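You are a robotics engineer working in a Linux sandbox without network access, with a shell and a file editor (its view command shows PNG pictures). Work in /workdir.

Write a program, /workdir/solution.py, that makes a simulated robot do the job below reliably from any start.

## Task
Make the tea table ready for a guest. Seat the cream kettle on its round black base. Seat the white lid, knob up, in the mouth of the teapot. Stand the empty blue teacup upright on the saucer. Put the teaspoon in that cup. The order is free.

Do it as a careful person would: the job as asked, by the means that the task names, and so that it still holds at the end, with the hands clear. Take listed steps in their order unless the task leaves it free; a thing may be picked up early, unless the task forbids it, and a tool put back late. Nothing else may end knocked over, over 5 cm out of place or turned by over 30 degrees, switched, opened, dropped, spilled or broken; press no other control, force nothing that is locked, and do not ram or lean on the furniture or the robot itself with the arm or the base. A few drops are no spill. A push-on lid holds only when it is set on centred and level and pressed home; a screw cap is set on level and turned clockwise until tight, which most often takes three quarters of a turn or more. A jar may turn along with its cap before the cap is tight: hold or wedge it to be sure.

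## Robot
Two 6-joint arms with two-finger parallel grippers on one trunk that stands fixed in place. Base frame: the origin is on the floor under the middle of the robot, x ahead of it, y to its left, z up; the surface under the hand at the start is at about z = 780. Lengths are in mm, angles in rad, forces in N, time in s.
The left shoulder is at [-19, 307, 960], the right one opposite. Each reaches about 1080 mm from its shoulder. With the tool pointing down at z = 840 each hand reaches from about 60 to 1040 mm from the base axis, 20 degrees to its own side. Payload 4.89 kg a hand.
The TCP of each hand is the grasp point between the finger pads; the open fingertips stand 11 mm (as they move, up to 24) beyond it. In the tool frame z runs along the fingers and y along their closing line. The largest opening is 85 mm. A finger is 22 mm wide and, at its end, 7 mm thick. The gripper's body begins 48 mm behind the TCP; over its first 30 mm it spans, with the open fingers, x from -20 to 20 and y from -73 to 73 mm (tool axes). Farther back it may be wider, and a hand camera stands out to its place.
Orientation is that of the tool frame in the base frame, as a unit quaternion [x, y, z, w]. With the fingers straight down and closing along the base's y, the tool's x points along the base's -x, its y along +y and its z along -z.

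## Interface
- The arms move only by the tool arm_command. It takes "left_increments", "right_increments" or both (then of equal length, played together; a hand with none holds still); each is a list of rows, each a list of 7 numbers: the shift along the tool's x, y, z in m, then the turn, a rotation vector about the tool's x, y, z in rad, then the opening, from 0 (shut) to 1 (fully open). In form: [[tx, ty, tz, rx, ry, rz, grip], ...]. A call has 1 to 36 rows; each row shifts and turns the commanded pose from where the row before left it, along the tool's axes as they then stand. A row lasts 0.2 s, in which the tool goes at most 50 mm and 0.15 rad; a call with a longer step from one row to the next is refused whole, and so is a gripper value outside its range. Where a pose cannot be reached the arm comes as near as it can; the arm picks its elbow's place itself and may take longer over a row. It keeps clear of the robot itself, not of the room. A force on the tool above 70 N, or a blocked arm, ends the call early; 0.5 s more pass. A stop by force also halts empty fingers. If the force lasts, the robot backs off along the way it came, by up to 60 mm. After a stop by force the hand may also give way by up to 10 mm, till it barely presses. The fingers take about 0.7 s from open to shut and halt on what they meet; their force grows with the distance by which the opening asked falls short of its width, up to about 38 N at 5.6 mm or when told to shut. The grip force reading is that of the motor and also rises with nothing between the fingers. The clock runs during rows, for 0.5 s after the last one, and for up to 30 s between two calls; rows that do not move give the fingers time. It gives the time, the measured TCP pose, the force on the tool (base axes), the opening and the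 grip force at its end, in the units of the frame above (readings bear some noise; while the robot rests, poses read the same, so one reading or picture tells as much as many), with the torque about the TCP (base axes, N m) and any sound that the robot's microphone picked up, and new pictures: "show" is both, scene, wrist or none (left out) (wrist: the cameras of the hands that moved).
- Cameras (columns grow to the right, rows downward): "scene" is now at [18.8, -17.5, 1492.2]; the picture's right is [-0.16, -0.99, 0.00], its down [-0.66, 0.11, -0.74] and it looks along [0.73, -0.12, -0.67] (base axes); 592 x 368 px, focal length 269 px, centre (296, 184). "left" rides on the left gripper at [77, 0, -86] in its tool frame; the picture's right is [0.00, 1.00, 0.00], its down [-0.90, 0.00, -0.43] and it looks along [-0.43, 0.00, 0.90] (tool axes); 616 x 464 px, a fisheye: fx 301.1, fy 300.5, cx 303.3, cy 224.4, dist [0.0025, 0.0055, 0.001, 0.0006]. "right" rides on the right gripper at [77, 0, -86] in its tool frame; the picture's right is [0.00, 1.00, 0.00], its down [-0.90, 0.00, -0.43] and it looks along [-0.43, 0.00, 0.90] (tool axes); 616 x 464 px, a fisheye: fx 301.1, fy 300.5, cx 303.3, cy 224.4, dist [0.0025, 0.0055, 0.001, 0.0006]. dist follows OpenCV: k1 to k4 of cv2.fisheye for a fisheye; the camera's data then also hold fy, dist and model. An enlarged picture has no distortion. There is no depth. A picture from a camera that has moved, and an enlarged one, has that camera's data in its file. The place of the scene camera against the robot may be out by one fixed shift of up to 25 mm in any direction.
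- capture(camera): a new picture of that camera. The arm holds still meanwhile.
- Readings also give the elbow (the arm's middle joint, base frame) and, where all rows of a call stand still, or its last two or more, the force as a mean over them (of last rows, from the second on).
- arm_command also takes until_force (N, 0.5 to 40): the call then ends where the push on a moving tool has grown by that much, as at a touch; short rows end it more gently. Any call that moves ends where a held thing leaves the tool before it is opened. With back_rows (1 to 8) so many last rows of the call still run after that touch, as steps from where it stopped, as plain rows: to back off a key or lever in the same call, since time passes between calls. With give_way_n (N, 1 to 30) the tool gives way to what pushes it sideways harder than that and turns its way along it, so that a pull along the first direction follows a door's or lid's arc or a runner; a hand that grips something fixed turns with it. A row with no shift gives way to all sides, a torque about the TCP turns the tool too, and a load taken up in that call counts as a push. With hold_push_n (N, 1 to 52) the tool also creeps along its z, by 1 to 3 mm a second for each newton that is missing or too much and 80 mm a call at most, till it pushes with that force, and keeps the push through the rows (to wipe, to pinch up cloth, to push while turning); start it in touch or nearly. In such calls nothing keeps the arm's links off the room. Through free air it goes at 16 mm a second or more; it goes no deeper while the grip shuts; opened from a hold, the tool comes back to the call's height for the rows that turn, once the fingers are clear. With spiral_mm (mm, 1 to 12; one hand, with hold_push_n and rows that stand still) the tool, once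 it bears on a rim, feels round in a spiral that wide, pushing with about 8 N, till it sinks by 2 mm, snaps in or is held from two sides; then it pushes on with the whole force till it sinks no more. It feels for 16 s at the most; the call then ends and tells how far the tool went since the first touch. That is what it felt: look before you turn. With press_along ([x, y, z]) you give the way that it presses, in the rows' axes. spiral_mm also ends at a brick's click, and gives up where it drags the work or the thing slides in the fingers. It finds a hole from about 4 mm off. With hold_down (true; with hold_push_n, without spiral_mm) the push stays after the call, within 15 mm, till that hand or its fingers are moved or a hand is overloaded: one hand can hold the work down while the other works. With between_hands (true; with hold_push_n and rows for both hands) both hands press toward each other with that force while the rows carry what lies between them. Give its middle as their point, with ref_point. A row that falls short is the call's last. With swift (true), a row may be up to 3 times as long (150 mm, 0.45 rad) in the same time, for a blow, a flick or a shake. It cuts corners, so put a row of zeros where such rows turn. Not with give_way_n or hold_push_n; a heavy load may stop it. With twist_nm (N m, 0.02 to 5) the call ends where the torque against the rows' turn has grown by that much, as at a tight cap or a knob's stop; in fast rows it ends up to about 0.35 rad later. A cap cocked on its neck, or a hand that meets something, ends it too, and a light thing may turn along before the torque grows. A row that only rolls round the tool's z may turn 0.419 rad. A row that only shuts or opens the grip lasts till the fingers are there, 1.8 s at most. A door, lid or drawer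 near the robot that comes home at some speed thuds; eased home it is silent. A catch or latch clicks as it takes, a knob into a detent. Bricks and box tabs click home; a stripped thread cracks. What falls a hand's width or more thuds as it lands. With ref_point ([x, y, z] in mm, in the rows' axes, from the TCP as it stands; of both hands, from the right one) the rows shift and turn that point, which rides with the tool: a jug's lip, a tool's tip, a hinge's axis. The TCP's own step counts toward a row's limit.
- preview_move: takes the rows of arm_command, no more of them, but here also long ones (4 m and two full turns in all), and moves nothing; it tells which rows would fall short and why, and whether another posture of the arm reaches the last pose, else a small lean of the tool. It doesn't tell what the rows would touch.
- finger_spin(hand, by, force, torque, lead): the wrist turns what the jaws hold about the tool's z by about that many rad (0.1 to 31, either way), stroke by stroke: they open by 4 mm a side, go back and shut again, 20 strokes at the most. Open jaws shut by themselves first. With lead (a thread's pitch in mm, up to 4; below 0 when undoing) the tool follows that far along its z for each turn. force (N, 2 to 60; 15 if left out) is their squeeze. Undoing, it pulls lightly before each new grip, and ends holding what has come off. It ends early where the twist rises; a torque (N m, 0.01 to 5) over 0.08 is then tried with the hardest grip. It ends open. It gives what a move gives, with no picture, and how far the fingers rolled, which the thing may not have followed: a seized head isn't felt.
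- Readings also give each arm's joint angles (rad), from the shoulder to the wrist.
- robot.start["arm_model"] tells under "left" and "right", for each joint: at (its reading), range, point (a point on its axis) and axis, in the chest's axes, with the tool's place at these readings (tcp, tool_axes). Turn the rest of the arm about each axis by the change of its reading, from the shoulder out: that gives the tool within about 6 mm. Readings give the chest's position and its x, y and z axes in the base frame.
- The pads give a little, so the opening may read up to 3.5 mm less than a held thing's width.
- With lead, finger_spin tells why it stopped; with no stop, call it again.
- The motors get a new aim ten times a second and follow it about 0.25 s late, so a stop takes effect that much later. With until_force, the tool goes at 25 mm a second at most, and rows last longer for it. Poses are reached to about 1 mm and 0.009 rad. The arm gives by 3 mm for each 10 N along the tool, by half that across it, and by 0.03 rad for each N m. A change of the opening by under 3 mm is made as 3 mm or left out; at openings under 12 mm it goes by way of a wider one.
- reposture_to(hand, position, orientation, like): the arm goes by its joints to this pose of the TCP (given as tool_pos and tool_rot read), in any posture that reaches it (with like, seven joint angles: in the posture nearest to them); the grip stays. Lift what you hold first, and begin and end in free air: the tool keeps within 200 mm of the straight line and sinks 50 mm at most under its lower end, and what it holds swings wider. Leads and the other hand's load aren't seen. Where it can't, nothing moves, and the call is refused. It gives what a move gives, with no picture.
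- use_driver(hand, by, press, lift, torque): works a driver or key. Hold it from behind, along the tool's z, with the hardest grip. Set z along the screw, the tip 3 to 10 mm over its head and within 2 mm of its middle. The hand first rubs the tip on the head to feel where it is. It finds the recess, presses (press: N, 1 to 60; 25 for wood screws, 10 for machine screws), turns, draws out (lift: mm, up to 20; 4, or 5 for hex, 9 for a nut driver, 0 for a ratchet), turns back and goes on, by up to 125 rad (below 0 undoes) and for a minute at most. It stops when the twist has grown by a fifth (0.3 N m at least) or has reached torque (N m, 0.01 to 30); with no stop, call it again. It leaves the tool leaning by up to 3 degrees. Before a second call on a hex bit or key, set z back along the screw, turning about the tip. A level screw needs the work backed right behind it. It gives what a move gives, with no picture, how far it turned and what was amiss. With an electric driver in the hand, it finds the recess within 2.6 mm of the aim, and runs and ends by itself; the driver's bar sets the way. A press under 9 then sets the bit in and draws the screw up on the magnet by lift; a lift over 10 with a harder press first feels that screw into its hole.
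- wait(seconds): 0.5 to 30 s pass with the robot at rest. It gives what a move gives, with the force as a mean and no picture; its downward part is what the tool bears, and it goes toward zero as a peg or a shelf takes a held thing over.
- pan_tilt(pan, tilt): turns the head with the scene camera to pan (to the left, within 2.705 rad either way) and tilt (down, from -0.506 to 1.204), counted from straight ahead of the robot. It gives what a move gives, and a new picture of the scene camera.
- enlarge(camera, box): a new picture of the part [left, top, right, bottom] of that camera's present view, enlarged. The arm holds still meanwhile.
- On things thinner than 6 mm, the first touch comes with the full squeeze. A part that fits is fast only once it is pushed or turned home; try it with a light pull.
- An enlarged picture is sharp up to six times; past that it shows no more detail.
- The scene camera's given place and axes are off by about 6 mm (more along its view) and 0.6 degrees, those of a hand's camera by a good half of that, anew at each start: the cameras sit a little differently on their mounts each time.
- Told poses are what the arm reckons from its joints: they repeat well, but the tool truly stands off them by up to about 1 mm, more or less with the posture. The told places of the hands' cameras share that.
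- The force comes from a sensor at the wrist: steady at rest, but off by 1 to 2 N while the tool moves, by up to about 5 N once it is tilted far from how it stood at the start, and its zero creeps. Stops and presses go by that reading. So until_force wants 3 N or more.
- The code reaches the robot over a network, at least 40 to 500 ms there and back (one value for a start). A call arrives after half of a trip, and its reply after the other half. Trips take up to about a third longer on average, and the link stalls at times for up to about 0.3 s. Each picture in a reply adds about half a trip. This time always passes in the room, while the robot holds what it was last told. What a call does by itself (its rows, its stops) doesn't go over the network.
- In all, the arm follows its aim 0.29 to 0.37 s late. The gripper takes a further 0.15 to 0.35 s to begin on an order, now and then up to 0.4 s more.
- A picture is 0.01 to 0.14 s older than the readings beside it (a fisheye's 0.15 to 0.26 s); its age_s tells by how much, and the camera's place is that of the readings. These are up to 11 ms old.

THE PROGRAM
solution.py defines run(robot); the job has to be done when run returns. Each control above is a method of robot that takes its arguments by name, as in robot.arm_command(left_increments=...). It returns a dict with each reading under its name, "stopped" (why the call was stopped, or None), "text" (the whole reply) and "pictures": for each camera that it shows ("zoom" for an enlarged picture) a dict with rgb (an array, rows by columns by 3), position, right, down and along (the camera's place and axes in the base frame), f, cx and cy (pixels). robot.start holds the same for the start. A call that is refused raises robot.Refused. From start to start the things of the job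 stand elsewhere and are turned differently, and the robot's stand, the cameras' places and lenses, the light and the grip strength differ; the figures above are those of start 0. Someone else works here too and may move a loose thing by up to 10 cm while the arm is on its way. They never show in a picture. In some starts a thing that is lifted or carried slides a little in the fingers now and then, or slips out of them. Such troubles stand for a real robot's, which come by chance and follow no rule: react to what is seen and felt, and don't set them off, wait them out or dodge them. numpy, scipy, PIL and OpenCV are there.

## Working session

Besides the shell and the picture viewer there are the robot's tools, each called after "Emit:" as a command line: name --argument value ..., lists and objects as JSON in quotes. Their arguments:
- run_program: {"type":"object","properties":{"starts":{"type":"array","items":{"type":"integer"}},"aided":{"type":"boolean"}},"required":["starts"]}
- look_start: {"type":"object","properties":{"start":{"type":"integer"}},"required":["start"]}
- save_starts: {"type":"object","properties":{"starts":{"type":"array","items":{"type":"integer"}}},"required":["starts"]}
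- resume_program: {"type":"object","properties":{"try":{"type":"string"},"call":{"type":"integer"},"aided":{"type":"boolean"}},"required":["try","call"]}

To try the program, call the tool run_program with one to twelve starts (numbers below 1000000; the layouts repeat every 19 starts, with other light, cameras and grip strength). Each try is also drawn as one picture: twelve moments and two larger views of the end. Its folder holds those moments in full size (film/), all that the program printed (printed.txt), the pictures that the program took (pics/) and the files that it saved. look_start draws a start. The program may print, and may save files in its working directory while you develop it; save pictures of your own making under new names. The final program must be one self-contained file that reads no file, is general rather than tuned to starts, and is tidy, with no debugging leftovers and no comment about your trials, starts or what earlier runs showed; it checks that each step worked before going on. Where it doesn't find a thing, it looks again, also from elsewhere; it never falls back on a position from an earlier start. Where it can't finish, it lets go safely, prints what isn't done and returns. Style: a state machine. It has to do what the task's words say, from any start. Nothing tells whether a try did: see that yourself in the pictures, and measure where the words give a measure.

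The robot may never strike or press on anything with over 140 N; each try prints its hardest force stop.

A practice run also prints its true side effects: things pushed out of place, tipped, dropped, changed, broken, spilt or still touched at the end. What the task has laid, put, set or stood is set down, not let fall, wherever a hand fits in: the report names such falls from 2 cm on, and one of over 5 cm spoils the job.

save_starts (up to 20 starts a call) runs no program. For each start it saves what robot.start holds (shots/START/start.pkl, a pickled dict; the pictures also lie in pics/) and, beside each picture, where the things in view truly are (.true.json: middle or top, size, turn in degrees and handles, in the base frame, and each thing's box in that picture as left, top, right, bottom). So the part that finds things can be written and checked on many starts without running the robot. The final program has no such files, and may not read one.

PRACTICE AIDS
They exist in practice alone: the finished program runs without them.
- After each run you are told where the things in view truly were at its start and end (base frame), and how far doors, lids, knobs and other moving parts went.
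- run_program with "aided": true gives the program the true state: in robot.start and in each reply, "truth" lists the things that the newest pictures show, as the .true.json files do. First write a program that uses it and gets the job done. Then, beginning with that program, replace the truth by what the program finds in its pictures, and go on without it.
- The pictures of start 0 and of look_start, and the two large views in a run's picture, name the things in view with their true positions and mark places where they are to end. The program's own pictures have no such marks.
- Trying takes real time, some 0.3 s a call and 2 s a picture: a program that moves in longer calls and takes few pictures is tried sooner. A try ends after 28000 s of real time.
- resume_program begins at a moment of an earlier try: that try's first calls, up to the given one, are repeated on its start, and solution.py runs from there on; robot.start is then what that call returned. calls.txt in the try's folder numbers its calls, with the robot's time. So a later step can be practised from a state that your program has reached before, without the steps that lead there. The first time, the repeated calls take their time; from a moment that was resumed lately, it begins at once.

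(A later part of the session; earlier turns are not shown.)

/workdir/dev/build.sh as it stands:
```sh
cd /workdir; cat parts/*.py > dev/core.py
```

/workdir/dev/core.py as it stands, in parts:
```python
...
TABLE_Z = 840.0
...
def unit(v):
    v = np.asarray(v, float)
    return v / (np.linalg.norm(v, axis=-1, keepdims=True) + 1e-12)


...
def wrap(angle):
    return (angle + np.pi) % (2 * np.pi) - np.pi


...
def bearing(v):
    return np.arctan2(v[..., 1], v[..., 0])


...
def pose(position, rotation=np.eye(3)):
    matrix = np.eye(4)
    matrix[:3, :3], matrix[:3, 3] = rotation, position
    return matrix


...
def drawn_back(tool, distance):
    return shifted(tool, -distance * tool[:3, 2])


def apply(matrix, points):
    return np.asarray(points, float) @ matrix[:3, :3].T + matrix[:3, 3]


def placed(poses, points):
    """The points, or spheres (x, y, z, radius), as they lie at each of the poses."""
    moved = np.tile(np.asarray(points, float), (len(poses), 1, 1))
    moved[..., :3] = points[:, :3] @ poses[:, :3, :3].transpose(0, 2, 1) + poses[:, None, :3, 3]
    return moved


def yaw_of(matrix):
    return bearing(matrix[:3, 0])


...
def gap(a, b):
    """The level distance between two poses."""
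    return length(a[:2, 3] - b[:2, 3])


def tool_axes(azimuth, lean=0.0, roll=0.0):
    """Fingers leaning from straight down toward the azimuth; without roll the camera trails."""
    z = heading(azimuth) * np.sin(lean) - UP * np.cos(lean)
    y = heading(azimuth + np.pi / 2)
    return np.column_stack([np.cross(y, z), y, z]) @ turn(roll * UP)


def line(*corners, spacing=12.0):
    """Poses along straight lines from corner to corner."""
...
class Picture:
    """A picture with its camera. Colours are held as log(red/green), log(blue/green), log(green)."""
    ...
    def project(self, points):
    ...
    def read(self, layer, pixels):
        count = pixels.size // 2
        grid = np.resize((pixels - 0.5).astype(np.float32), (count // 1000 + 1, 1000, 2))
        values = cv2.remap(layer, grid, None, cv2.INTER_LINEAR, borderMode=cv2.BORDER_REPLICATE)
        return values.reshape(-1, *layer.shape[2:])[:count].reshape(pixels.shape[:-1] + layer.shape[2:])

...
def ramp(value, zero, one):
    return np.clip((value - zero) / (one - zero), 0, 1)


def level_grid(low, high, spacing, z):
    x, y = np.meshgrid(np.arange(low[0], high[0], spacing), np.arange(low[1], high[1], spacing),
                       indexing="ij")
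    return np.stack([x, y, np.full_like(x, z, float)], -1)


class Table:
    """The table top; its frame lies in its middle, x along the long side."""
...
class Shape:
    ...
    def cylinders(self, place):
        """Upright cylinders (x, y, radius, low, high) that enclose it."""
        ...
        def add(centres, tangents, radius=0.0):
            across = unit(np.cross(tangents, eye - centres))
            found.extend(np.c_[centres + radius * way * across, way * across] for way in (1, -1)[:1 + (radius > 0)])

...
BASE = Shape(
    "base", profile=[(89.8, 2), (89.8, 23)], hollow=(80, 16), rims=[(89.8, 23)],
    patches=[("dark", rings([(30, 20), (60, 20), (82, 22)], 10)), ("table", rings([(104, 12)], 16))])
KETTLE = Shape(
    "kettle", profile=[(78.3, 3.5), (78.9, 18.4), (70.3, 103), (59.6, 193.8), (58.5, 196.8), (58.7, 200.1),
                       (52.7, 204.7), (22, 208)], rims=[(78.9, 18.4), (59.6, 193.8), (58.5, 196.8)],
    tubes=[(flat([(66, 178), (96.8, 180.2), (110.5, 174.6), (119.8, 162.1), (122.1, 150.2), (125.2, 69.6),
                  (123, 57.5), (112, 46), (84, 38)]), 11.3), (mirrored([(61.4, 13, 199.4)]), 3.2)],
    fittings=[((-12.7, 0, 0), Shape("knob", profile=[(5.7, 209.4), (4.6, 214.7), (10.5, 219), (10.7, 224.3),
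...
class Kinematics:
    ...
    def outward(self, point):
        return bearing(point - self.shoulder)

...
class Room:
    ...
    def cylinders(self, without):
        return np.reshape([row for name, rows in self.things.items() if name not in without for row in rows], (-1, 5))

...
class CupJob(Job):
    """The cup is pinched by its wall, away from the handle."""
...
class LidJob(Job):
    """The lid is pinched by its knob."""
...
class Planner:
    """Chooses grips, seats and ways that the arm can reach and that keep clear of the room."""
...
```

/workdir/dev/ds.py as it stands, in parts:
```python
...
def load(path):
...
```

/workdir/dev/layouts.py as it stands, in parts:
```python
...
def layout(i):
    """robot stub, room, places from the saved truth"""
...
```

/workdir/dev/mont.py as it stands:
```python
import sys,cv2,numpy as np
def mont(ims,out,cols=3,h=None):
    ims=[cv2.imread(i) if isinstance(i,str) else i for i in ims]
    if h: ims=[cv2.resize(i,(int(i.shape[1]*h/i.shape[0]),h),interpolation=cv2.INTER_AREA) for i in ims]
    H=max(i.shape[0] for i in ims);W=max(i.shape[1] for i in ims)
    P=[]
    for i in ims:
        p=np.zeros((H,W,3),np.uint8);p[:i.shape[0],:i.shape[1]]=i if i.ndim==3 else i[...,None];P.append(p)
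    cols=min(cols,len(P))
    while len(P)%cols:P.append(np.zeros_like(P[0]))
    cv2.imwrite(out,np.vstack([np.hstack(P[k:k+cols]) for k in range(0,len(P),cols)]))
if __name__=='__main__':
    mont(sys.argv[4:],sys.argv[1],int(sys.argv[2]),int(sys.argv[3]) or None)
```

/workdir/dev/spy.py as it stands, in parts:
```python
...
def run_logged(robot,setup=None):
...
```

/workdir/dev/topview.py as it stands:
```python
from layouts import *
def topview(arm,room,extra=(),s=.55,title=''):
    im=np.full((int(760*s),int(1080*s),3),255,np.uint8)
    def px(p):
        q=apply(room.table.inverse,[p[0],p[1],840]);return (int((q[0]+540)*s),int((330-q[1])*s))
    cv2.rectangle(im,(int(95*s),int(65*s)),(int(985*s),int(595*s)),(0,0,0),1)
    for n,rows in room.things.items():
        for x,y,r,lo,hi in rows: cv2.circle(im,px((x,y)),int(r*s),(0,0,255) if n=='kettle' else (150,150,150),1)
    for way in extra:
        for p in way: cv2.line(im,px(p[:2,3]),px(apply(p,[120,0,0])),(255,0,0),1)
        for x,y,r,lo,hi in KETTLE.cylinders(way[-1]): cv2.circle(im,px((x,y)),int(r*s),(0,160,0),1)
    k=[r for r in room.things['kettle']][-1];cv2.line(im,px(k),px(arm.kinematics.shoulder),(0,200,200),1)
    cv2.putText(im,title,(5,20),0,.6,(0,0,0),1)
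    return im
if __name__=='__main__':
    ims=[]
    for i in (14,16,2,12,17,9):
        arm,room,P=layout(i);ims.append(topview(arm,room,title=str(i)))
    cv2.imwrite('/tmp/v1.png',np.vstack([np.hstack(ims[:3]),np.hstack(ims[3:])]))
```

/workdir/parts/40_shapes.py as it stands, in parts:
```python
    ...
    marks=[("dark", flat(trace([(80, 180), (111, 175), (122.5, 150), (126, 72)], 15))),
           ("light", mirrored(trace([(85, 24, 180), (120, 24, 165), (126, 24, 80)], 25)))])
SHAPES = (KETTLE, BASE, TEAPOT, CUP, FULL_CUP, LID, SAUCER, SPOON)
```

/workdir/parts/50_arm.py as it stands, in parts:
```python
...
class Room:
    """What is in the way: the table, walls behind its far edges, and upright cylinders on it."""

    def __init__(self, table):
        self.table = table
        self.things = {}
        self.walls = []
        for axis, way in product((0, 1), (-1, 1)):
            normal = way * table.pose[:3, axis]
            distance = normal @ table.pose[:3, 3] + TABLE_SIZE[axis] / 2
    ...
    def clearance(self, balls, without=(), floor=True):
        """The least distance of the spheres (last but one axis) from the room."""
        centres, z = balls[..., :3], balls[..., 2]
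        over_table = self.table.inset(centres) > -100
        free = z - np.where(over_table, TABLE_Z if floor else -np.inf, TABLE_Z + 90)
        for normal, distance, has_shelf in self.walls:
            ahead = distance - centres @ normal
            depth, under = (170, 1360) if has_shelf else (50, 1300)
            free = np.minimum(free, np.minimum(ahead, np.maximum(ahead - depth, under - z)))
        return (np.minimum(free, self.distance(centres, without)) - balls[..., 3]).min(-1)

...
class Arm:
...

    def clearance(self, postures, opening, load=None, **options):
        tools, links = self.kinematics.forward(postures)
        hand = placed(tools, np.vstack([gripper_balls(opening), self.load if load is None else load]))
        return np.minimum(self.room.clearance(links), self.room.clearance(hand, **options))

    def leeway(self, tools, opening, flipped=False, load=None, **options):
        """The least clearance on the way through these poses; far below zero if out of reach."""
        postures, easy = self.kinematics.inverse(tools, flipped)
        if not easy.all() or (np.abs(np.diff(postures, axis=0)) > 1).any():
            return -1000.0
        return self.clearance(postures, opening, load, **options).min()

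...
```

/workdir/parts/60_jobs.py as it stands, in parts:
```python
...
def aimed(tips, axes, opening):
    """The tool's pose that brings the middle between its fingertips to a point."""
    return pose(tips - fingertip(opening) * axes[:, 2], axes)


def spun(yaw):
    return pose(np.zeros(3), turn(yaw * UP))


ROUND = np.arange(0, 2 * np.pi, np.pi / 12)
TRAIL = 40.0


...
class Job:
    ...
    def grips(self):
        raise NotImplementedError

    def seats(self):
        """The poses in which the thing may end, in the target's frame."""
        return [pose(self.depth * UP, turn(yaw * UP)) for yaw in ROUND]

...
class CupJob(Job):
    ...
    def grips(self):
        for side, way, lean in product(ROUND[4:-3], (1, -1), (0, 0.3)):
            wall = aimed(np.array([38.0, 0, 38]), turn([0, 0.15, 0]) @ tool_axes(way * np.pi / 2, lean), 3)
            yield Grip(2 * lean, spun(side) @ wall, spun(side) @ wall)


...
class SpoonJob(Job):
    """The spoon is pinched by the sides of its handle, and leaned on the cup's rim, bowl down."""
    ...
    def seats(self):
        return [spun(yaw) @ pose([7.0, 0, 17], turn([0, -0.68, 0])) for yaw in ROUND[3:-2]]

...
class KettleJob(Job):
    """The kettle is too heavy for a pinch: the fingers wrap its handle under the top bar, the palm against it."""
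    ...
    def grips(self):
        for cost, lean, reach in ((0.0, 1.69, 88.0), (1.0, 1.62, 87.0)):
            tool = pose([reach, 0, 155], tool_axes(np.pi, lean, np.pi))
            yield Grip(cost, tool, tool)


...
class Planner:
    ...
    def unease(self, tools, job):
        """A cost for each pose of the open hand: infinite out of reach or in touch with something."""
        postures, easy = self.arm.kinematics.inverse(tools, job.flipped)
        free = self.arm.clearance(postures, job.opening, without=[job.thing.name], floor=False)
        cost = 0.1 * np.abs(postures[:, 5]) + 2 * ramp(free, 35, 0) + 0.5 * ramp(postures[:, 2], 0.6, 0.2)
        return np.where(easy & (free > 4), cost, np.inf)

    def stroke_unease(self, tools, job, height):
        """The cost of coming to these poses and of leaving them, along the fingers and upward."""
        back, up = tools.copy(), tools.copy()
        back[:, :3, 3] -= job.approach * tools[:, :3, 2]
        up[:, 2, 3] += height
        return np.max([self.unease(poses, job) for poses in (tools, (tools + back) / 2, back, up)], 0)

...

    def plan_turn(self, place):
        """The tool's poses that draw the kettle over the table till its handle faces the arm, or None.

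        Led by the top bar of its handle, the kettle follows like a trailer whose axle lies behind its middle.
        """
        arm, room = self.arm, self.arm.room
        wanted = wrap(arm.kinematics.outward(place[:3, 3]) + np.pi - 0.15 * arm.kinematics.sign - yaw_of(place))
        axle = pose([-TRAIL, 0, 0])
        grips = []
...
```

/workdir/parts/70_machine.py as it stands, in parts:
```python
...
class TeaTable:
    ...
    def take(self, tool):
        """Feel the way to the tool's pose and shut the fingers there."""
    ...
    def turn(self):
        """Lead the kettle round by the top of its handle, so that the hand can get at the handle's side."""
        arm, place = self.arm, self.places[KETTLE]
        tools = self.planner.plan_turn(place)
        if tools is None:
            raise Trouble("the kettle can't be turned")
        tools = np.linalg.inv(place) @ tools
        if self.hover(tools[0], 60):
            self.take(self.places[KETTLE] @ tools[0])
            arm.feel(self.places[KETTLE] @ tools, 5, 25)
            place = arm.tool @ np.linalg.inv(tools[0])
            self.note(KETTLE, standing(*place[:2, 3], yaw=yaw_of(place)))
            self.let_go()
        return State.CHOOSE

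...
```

```bash
cd /workdir && python - <<'E'
import json,glob,collections
names=collections.defaultdict(list)
for f in sorted(glob.glob('shots/*/pics/*.true.json')):
    j=json.load(open(f)); T=j if isinstance(j,list) else j.get('things',j.get('truth',[]))
    for t in T: names[t['name']].append((f.split('/')[1],t))
for n,l in names.items():
    print(n,len(l),{k:v for k,v in l[0][1].items() if k!='box'})
E
python dev/mont.py /tmp/v1.png 2 460 shots/5/pics/000_right.png shots/6/pics/000_right.png shots/5/pics/000_scene.png shots/7/pics/000_scene.png
```

```text
kettle 117 {'name': 'kettle', 'centre': [961.0, -580.0, 938.0], 'size': [219.0, 156.0, 196.0], 'yaw': 59.0, 'tilt': 0, 'foot_top_z': [840.0, 1036.0], 'handles': [[1010.0, -500.0, 953.0]]}
kettle base 117 {'name': 'kettle base', 'centre': [1123.0, -339.0, 851.0], 'size': [179.0, 179.0, 23.0], 'yaw': -91.0, 'tilt': 0, 'foot_top_z': [840.0, 863.0]}
teapot lid 117 {'name': 'teapot lid', 'centre': [724.0, -190.0, 860.0], 'size': [86.0, 86.0, 40.0], 'yaw': 145.0, 'tilt': 0, 'foot_top_z': [840.0, 880.0], 'handles': [[724.0, -190.0, 876.0]]}
teapot 117 {'name': 'teapot', 'centre': [899.0, -72.0, 899.0], 'size': [253.0, 140.0, 119.0], 'yaw': 112.0, 'tilt': 0, 'foot_top_z': [840.0, 959.0], 'handles': [[853.0, 40.0, 908.0]]}
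floral teacup 225 {'name': 'floral teacup', 'centre': [767.0, -470.0, 868.0], 'size': [108.0, 80.0, 56.0], 'yaw': -118.0, 'tilt': 0, 'foot_top_z': [840.0, 896.0], 'handles': [[744.0, -514.0, 876.0]]}
floral saucer 117 {'name': 'floral saucer', 'centre': [433.0, -113.0, 849.0], 'size': [136.0, 136.0, 19.0], 'yaw': -110.0, 'tilt': 0, 'foot_top_z': [840.0, 859.0]}
teaspoon 117 {'name': 'teaspoon', 'centre': [644.0, -374.0, 847.0], 'size': [140.0, 29.0, 14.0], 'yaw': 79.0, 'tilt': 0, 'foot_top_z': [840.0, 854.0], 'handles': [[641.0, -393.0, 847.0]]}
milk jug 90 {'name': 'milk jug', 'centre': [678.0, 126.0, 890.0], 'size': [95.0, 72.0, 101.0], 'yaw': 45.0, 'tilt': 0, 'foot_top_z': [840.0, 941.0], 'handles': [[707.0, 156.0, 903.0]]}
Q key 105 {'name': 'Q key', 'centre': [419.0, -654.0, 841.0], 'handles': [[419.0, -654.0, 846.0]], 'moves': 'slides', 'axis': [0.0, 0.0, -1.0], 'now': -0.0, 'shut_open': [0.0, 6.0]}
W key 93 {'name': 'W key', 'centre': [404.0, -669.0, 841.0], 'handles': [[404.0, -669.0, 846.0]], 'moves': 'slides', 'axis': [0.0, 0.0, -1.0], 'now': -0.0, 'shut_open': [0.0, 6.0]}
A key 108 {'name': 'A key', 'centre': [397.0, -643.0, 833.0], 'handles': [[397.0, -643.0, 838.0]], 'moves': 'slides', 'axis': [0.0, 0.0, -1.0], 'now': -0.0, 'shut_open': [0.0, 6.0]}
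S key 90 {'name': 'S key', 'centre': [383.0, -658.0, 833.0], 'handles': [[383.0, -658.0, 838.0]], 'moves': 'slides', 'axis': [0.0, 0.0, -1.0], 'now': -0.0, 'shut_open': [0.0, 6.0]}
E key 72 {'name': 'E key', 'centre': [390.0, -684.0, 841.0], 'handles': [[390.0, -684.0, 846.0]], 'moves': 'slides', 'axis': [0.0, 0.0, -1.0], 'now': -0.0, 'shut_open': [0.0, 6.0]}
Z key 102 {'name': 'Z key', 'centre': [375.0, -633.0, 825.0], 'handles': [[375.0, -633.0, 830.0]], 'moves': 'slides', 'axis': [0.0, 0.0, -1.0], 'now': -0.0, 'shut_open': [0.0, 6.0]}
D key 24 {'name': 'D key', 'centre': [368.0, -673.0, 833.0], 'handles': [[368.0, -673.0, 838.0]], 'moves': 'slides', 'axis': [0.0, 0.0, -1.0], 'now': -0.0, 'shut_open': [0.0, 6.0]}
X key 63 {'name': 'X key', 'centre': [360.0, -648.0, 825.0], 'handles': [[360.0, -648.0, 830.0]], 'moves': 'slides', 'axis': [0.0, 0.0, -1.0], 'now': -0.0, 'shut_open': [0.0, 6.0]}
R key 6 {'name': 'R key', 'centre': [375.0, -699.0, 841.0], 'handles': [[375.0, -699.0, 846.0]], 'moves': 'slides', 'axis': [0.0, 0.0, -1.0], 'now': -0.0, 'shut_open': [0.0, 6.0]}
C key 9 {'name': 'C key', 'centre': [346.0, -663.0, 825.0], 'handles': [[346.0, -663.0, 830.0]], 'moves': 'slides', 'axis': [0.0, 0.0, -1.0], 'now': -0.0, 'shut_open': [0.0, 6.0]}
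typing card 6 {'name': 'typing card', 'centre': [420.0, -816.0, 902.0], 'corners': [[454.0, -779.0, 939.0], [383.0, -850.0, 939.0], [386.0, -853.0, 864.0], [457.0, -782.0, 864.0]], 'top_z': 939.0, 'own_corners': [[457.0, -782.0, 864.0], [386.0, -853.0, 864.0], [383.0, -850.0, 939.0], [454.0, -779.0, 939.0]], 'lies_open': 0.18}
kettle lid 33 {'name': 'kettle lid', 'centre': [838.0, -483.0, 1039.0], 'handles': [[824.0, -474.0, 1062.0]], 'moves': 'turns', 'axis': [0.58, 0.82, 0.0], 'pivot': [885.0, -517.0, 1039.0], 'now': -0.0, 'shut_open': [0.0, 82.0]}
kettle switch 9 {'name': 'kettle switch', 'centre': [728.0, -454.0, 862.0], 'handles': [[723.0, -453.0, 866.0]], 'moves': 'turns', 'axis': [-0.2, -0.98, 0.0], 'pivot': [766.0, -463.0, 862.0], 'now': -0.0, 'shut_open': [0.0, 14.0]}
```

View /tmp/v1.png

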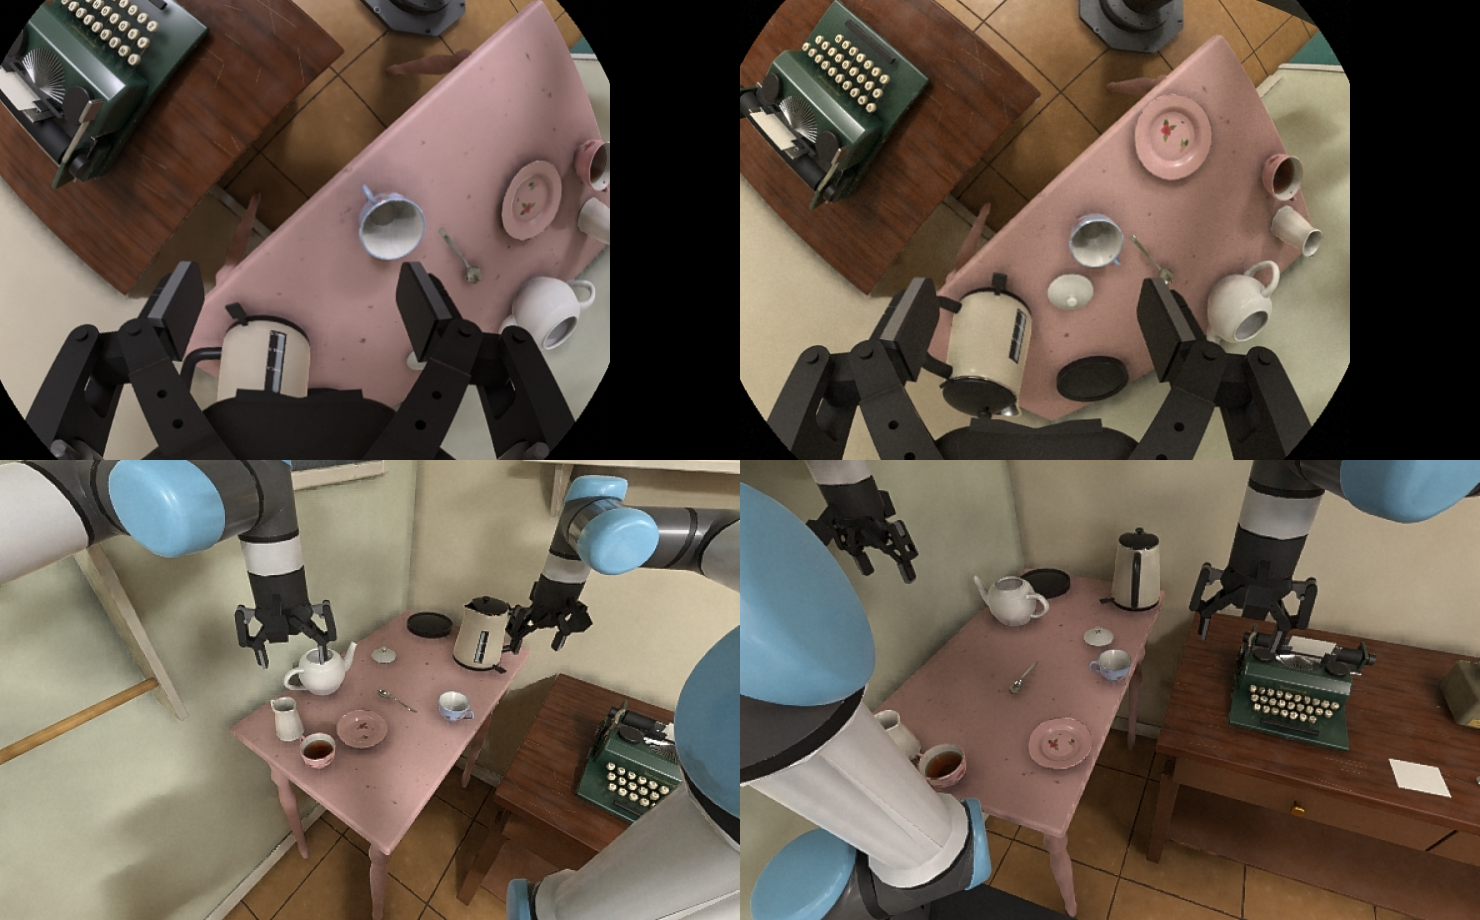

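```bash
cd /workdir && cat > /tmp/k5.py <<'E'
import sys; sys.path.insert(0,'/workdir/dev')
from topview import *
ims=[]
for i in (4,5,12,14,16,6):
    arm,room,P=layout(i);pl=Planner(arm)
    for j in (CupJob(),LidJob()):
        plan=pl.plan(j,P[j.thing],P[j.target]);end=P[j.target]@plan.seat;P[j.thing]=end;room.things[j.thing.name]=j.thing.cylinders(end)
    ims.append(topview(arm,room,title=str(i),s=.48))
cv2.imwrite('/tmp/v1.png',np.vstack([np.hstack(ims[:3]),np.hstack(ims[3:])]))
print(len(KETTLE.balls))
# typewriter on level planes, in the table frame
ims=[]
for z in (860,900):
  for i in (5,6):
    s=pickle.load(open(f'/workdir/shots/{i}/start.pkl','rb'));p=Picture(s['pictures']['right'])
    T=Table(798,-220,-np.pi/4)
    g=apply(T.pose,level_grid((-200,-800),(500,-200),2.,z-840))
    im=p.read(p.data['rgb'],p.project(g)).transpose(1,0,2)[::-1,:,::-1].copy()
    for d in (0,100,200,300): cv2.line(im,(0,int((65+d)/2)),(350,int((65+d)/2)),(0,255,0),1)
    ims.append(im)
cv2.imwrite('/tmp/v2.png',np.hstack(ims))
E
python /tmp/k5.py
```

```text
610
```

View /tmp/v1.png

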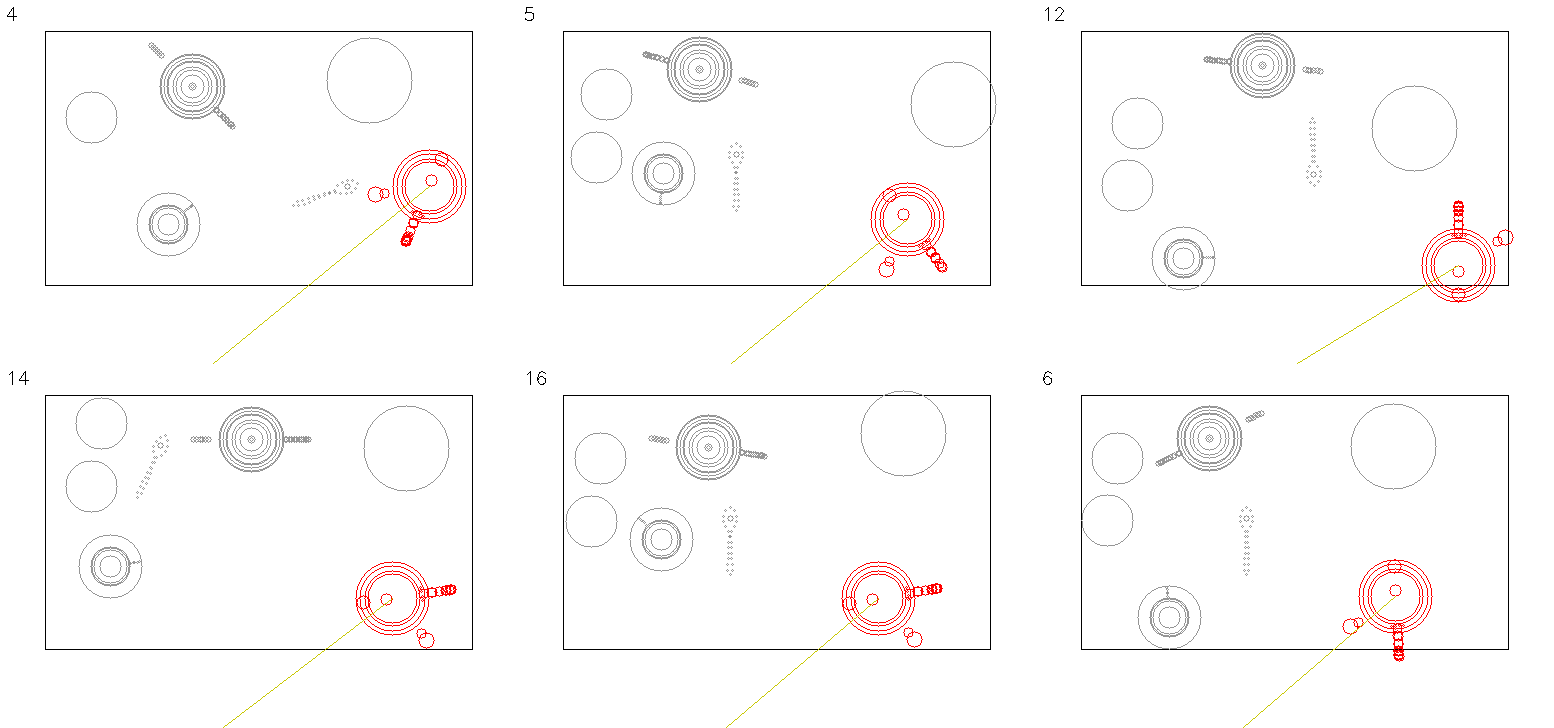

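View /tmp/v2.png

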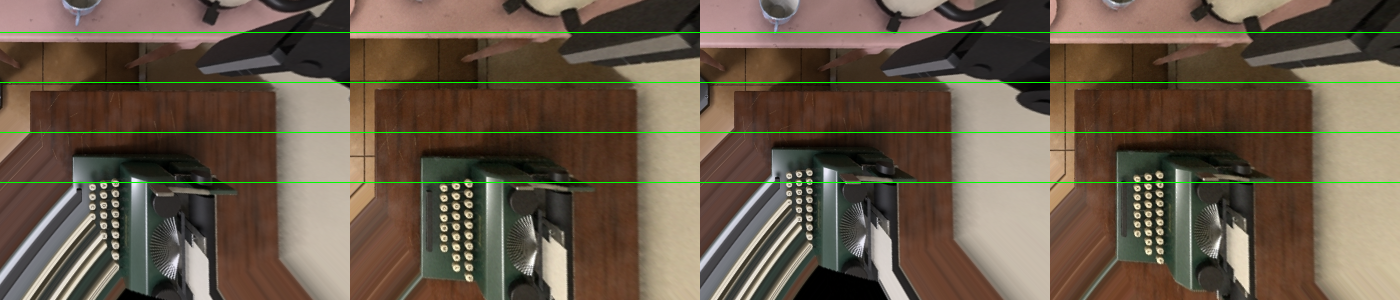

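```bash
cd /workdir && python - <<'E'
import re
p='parts/50_arm.py';s=open(p).read()
s=s.replace('''    """What is in the way: the table, walls behind its far edges, and upright cylinders on it."""''','''    """What is in the way: the table, upright cylinders on it, walls behind it and furniture beside it."""''')
s=s.replace('''        over_table = self.table.inset(centres) > -100
        free = z - np.where(over_table, TABLE_Z if floor else -np.inf, TABLE_Z + 90)
''','''        free = np.hypot(np.maximum(self.table.inset(centres) + 230, 0), np.maximum(z - TABLE_Z - 100, 0))
        if floor:
            free = np.minimum(free, z - TABLE_Z)
''')
open(p,'w').write(s)
p='parts/60_jobs.py';s=open(p).read()
s=s[:s.index('    def plan_turn')]+'''    def kettle_way(self, job, place):
        """A short way over the table to a place where the kettle is easy to take.

        Led by its handle, the kettle follows like a trailer whose axle lies behind its middle.
        """
        room, grip = self.arm.room, next(job.grips()).coming
        axle = pose([-40, 0, 0])
        moves = [axle @ spun(yaw) @ np.linalg.inv(axle) for yaw in (0.2, -0.2)] + [pose([x, 0, 0]) for x in (25, -15)]

        def margins(places):
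            free = room.clearance(placed(places, KETTLE.balls[::3]), [KETTLE.name], floor=False)
            return np.c_[room.table.inset(places[:, :3, 3]), free]

        ways, seen, best = place[None, None], set(), (np.inf, None)
        least = np.minimum(margins(place[None])[0] - 4, (85, 22))
        while len(ways) and 0.05 * ways.shape[1] < min(best[0], 2.5):
            inset, free = margins(ways[:, -1]).T
            costs = self.stroke_unease(ways[:, -1] @ grip, job, job.lift) + 0.05 * ways.shape[1]
            costs += 2 * ramp(inset, 100, 60) + ramp(free, 35, 10)
            best = min(best, (costs.min(), ways[costs.argmin()]), key=lambda entry: entry[0])
            longer = []
            for way, move in product(ways[(inset > least[0]) & (free > least[1])], moves):
                end = way[-1] @ move
                cell = tuple(np.round([*end[:2, 3] / 18, yaw_of(end) / 0.19]))
                if cell not in seen:
                    seen.add(cell)
                    longer.append(np.concatenate([way, end[None]]))
            ways = np.array(longer)
        return best[1]

    def plan_turn(self, job, place):
        """The tool's poses that lead the kettle by its top bar as far along its way as one grip can, or None."""
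        way = self.kettle_way(job, place)
        best = np.zeros((1, 4, 4))
        for lean, azimuth, side in product((0, 0.2, 0.35, 0.5, 0.65), ROUND[::2], (1, -1)) if way is not None else ():
            z = tool_axes(azimuth, lean)[:, 2]
            y = side * unit(np.cross([1, 0, 0], z))
            tools = way @ aimed([94, 0, 180] + 12 * z, np.column_stack([np.cross(y, z), y, z]), 22)
            if self.arm.leeway(line(drawn_back(tools[0], 60), tools[0]), job.opening) > 1:
                for count in range(len(tools), len(best), -1):
                    there_and_off = np.r_[tools[:count], [drawn_back(tools[count - 1], 60)]]
                    if self.arm.leeway(there_and_off, job.opening, without=[KETTLE.name]) > 12:
                        best = tools[:count]
                        break
        return best if len(best) > 1 else None


'''
s=s.replace('TRAIL = 40.0\n','')
open(p,'w').write(s)
p='parts/70_machine.py';s=open(p).read()
s=s.replace('plan_turn(place)','plan_turn(self.job, place)')
open(p,'w').write(s)
E
sh dev/build.sh; cat > /tmp/k3.py <<'E'
import sys; sys.path.insert(0,'/workdir/dev')
from topview import *
import time
ims=[]
for i in range(19):
    arm,room,P=layout(i);pl=Planner(arm);o=f'{i:2d}'
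    for job in (CupJob(),LidJob(),KettleJob(),SpoonJob()):
        ways=[];k0=room.things['kettle']
        for k in range(4):
            plan=pl.plan(job,P[job.thing],P[job.target])
            if plan or job.thing is not KETTLE: break
            t0=time.time();tools=pl.plan_turn(job,P[KETTLE])
            if tools is None: o+=' NOTURN';break
            w=tools@np.linalg.inv(tools[0])@P[KETTLE];new=w[-1];ways.append(w)
            o+=f' [n {len(tools)} turn {np.degrees(np.unwrap(bearing(w[:,:3,0]))[-1]-yaw_of(P[KETTLE])):.0f} d {gap(new,w[0]):.0f} lean {np.arccos(-tools[0,2,2]):.2f} {time.time()-t0:.1f}s]'
            P[KETTLE]=new;room.things['kettle']=KETTLE.cylinders(new)
        if ways: room.things['kettle']=k0;ims.append(topview(arm,room,ways,s=.36,title=str(i)))
        o+=f' {job.thing.name} '+('NONE' if plan is None else f'{plan.grip.cost:.2f}')+' |'
        end=P[job.target]@(plan.seat if plan else job.seats()[12]);P[job.thing]=end;room.things[job.thing.name]=job.thing.cylinders(end)
    print(o)
from mont import mont
mont(ims,'/tmp/v1.png',4)
E
python /tmp/k3.py
```

```text
 0 cup 0.00 | lid 0.20 | [n 10 turn 69 d 71 lean 0.50 0.2s] kettle 0.00 | spoon 0.00 |
 1 cup 0.00 | lid 0.00 | [n 8 turn -80 d 52 lean 0.50 0.1s] kettle 0.00 | spoon 0.00 |
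 2 cup 0.00 | lid 0.35 | [n 14 turn 103 d 64 lean 0.65 0.5s] kettle 0.00 | spoon 0.00 |
 3 cup 0.00 | lid 0.35 | [n 4 turn -34 d 24 lean 0.20 0.2s] kettle 0.00 | spoon 0.00 |
 4 cup 0.00 | lid 0.20 | [n 15 turn -46 d 56 lean 0.35 0.2s] kettle 0.00 | spoon 0.00 |
 5 cup 0.00 | lid 0.20 | [n 9 turn -92 d 57 lean 0.35 0.2s] NOTURN kettle NONE | spoon 0.00 |
 6 cup 0.00 | lid 0.20 | [n 6 turn -57 d 38 lean 0.00 0.2s] kettle 0.00 | spoon 0.00 |
 7 cup 0.00 | lid 0.35 | kettle 0.00 | spoon 0.00 |
 8 cup 0.00 | lid 0.35 | [n 11 turn 69 d 84 lean 0.20 0.4s] kettle 1.00 | spoon 0.60 |
 9 cup 0.00 | lid 0.35 | [n 12 turn 80 d 22 lean 0.20 0.5s] kettle 0.00 | spoon 0.00 |
10 cup 0.00 | lid 0.20 | kettle 0.00 | spoon 0.00 |
11 cup 0.00 | lid 0.35 | kettle 0.00 | spoon 0.60 |
12 cup 0.00 | lid 0.35 | [n 14 turn 80 d 139 lean 0.35 0.5s] kettle 0.00 | spoon 1.00 |
13 cup 0.00 | lid 0.35 | kettle 1.00 | spoon 0.00 |
14 cup 0.00 | lid 0.35 | [n 4 turn 34 d 24 lean 0.65 1.0s] [n 14 turn 126 d 55 lean 0.50 0.6s] kettle 0.00 | spoon 0.80 |
15 cup 0.00 | lid 0.35 | [n 12 turn -126 d 71 lean 0.50 0.3s] kettle 0.00 | spoon 0.00 |
16 cup 0.00 | lid 0.20 | [n 18 turn 172 d 30 lean 0.35 1.4s] kettle 1.00 | spoon 0.00 |
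17 cup 0.00 | lid 0.50 | [n 10 turn 80 d 60 lean 0.50 0.2s] kettle 0.00 | spoon 0.00 |
18 cup 0.00 | lid 0.35 | kettle 0.00 | spoon 0.00 |
```

View /tmp/v1.png

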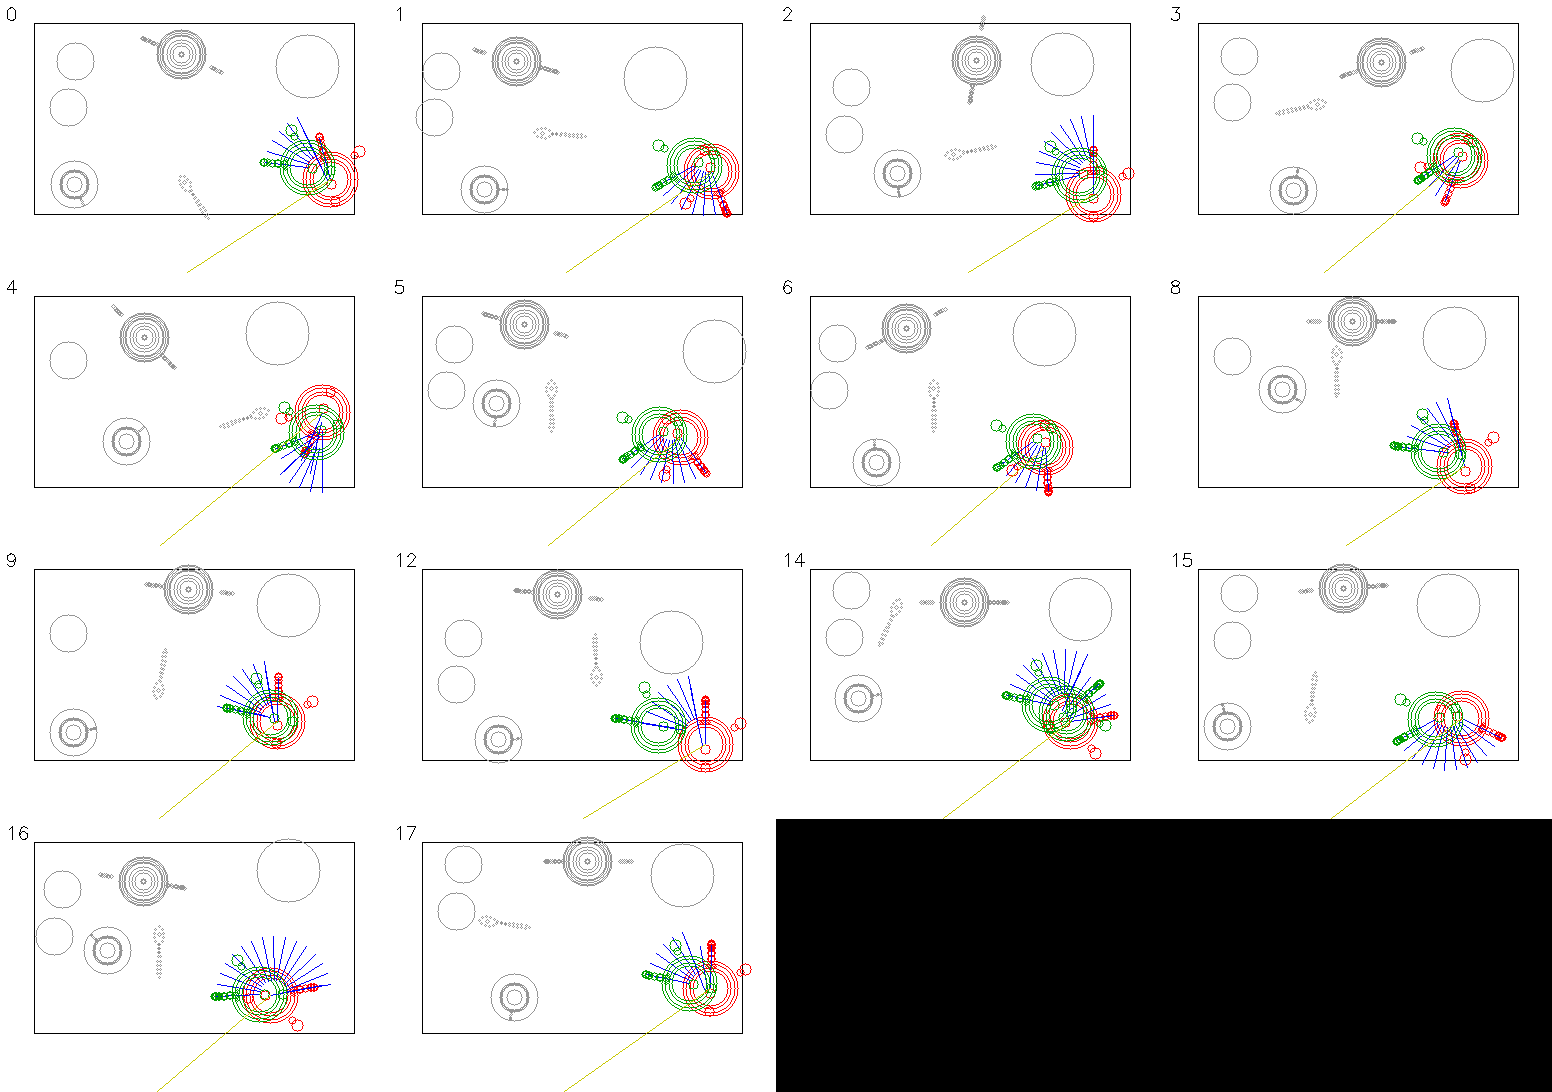

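```bash
cd /workdir && python - <<'E'
p='parts/60_jobs.py';s=open(p).read()
s=s.replace('''        cost = 0.1 * np.abs(postures[:, 5]) + 2 * ramp(free, 35, 0) + 0.5 * ramp(postures[:, 2], 0.6, 0.2)
''','''        cost = 0.1 * np.abs(postures[:, 5]) + 2 * ramp(free, 35, 0)
        cost += 0.5 * ramp(postures[:, 2], 0.6, 0.2) + 0.5 * ramp(np.abs(np.sin(postures[:, 4])), 0.55, 0.3)
''')
s=s.replace("(1.0, 1.62, 87.0)","(2.0, 1.62, 87.0)")
open(p,'w').write(s)
E
sh dev/build.sh; cat > /tmp/k6.py <<'E'
import sys; sys.argv=sys.argv[:1]
exec(open('/tmp/k4.py').read())
arm,room,P=layout(5);pl=Planner(arm);job=KettleJob()
tools=pl.plan_turn(job,P[KETTLE]);new=tools[-1]@np.linalg.inv(tools[0])@P[KETTLE];P[KETTLE]=new;room.things['kettle']=KETTLE.cylinders(new)
g=next(job.grips()).coming
print(pl.stroke_unease((new@g)[None],job,job.lift))
ends=P[BASE]@np.array(job.seats())
sc=room.clearance(placed(ends,KETTLE.balls),job.touching,floor=False)
su=pl.stroke_unease(ends@g,job,job.rise)
for e,a,b in zip(ends,sc,su): print(round(np.degrees(wrap(yaw_of(e)-arm.kinematics.outward(e[:3,3])+np.pi))),round(a),round(b,2))
print(room.walls, apply(room.table.inverse,P[BASE][:3,3]))
E
python /tmp/k6.py
```

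```text
[0.]
31 25 inf
46 25 inf
61 25 inf
76 25 inf
91 1 inf
106 -18 inf
121 -29 inf
136 -32 inf
151 -27 inf
166 -15 inf
-179 -25 inf
-164 -27 inf
-149 -22 inf
-134 -9 inf
-119 10 inf
-104 25 inf
-89 25 inf
-74 25 inf
-59 25 inf
-44 25 inf
-29 25 1.5
-14 25 inf
1 25 inf
16 25 inf
[(array([ 0.71, -0.71,  0.  ]), np.float64(1189.8347032479053), True), (array([0.71, 0.71, 0.  ]), np.float64(698.7077195258245), False)] [366.28 111.72   0.  ]
```

```bash
cd /workdir && python - <<'E'
p='parts/50_arm.py';s=open(p).read()
s=s.replace('''    def clearance(self, postures, opening, load=None, **options):''','''    def clearance(self, postures, opening, load=None, without=(), floor=True):''')
s=s.replace('''np.minimum(self.room.clearance(links), self.room.clearance(hand, **options))''','''np.minimum(self.room.clearance(links, without), self.room.clearance(hand, without, floor))''')
open(p,'w').write(s)
E
sh dev/build.sh; python /tmp/k3.py
```

```text
 0 cup 0.00 | lid 0.20 | [n 11 turn 80 d 68 lean 0.50 0.3s] kettle 0.00 | spoon 0.00 |
 1 cup 0.00 | lid 0.00 | [n 8 turn -80 d 52 lean 0.50 0.1s] kettle 0.00 | spoon 0.00 |
 2 cup 0.00 | lid 0.35 | [n 14 turn 103 d 64 lean 0.65 0.6s] kettle 0.00 | spoon 0.00 |
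 3 cup 0.00 | lid 0.35 | [n 4 turn -34 d 24 lean 0.20 0.1s] kettle 0.00 | spoon 0.00 |
 4 cup 0.00 | lid 0.20 | [n 15 turn -46 d 56 lean 0.35 0.2s] kettle 0.00 | spoon 0.00 |
 5 cup 0.00 | lid 0.20 | [n 9 turn -92 d 57 lean 0.35 0.2s] kettle 0.00 | spoon 0.00 |
 6 cup 0.00 | lid 0.20 | [n 6 turn -57 d 38 lean 0.00 0.2s] kettle 0.00 | spoon 0.00 |
 7 cup 0.00 | lid 0.35 | kettle 0.00 | spoon 0.00 |
 8 cup 0.00 | lid 0.35 | [n 13 turn 80 d 103 lean 0.20 0.5s] kettle 0.00 | spoon 0.60 |
 9 cup 0.00 | lid 0.35 | [n 13 turn 115 d 47 lean 0.20 0.6s] kettle 0.00 | spoon 0.00 |
10 cup 0.00 | lid 0.20 | kettle 0.00 | spoon 0.00 |
11 cup 0.00 | lid 0.35 | kettle 0.00 | spoon 0.60 |
12 cup 0.00 | lid 0.35 | [n 24 turn 115 d 65 lean 0.50 1.2s] kettle 0.00 | spoon 0.00 |
13 cup 0.00 | lid 0.35 | kettle 2.00 | spoon 0.00 |
14 cup 0.00 | lid 0.35 | [n 4 turn 34 d 24 lean 0.65 0.9s] [n 15 turn 149 d 79 lean 0.35 0.6s] kettle 0.00 | spoon 0.80 |
15 cup 0.00 | lid 0.35 | [n 12 turn -126 d 71 lean 0.50 0.3s] kettle 0.00 | spoon 0.00 |
16 cup 0.00 | lid 0.20 | [n 18 turn 172 d 30 lean 0.35 1.4s] kettle 0.00 | spoon 0.00 |
17 cup 0.00 | lid 0.50 | [n 13 turn 115 d 57 lean 0.65 0.4s] kettle 0.00 | spoon 0.00 |
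18 cup 0.00 | lid 0.35 | kettle 0.00 | spoon 0.00 |
```

```bash
cd /workdir && python - <<'E'
p='parts/40_shapes.py';s=open(p).read()
s=s.replace('''(126, 24, 80)], 25)))])''','''(126, 24, 80)], 25)))], sure=0.3)''')
open(p,'w').write(s)
E
sh dev/build.sh; cat > solution.py <<'E'
import sys; sys.path.insert(0,'/workdir/dev')
from spy import *
def run(robot):
    run_logged(robot)
E
cat > dev/summ.py <<'E'
"""compact summary of runs: python dev/summ.py 017"""
import sys,glob,re
for d in sorted(glob.glob(f'/workdir/runs/{sys.argv[1]}*')):
    try: L=open(d+'/log.txt').read().splitlines()
    except FileNotFoundError: continue
    out=[];job=None
    for l in L:
        m=re.match(r'([A-Z_]+) (\S*) ?#(\d+) t=(\d+)',l)
        if m:
            last=m
            if m[1] in('LOOK',): out.append(f'{m[2]}#{m[3]}')
            elif m[1] in('SURVEY','TURN','PARK','PUT_DOWN','INSPECT'): out.append(m[1])
        elif not l.startswith(' '): out.append('!!'+l[:110])
    print(d.split('/')[-1],' '.join(out),f'end #{last[3]} t={last[4]}')
E
```

```text
(no output)
```

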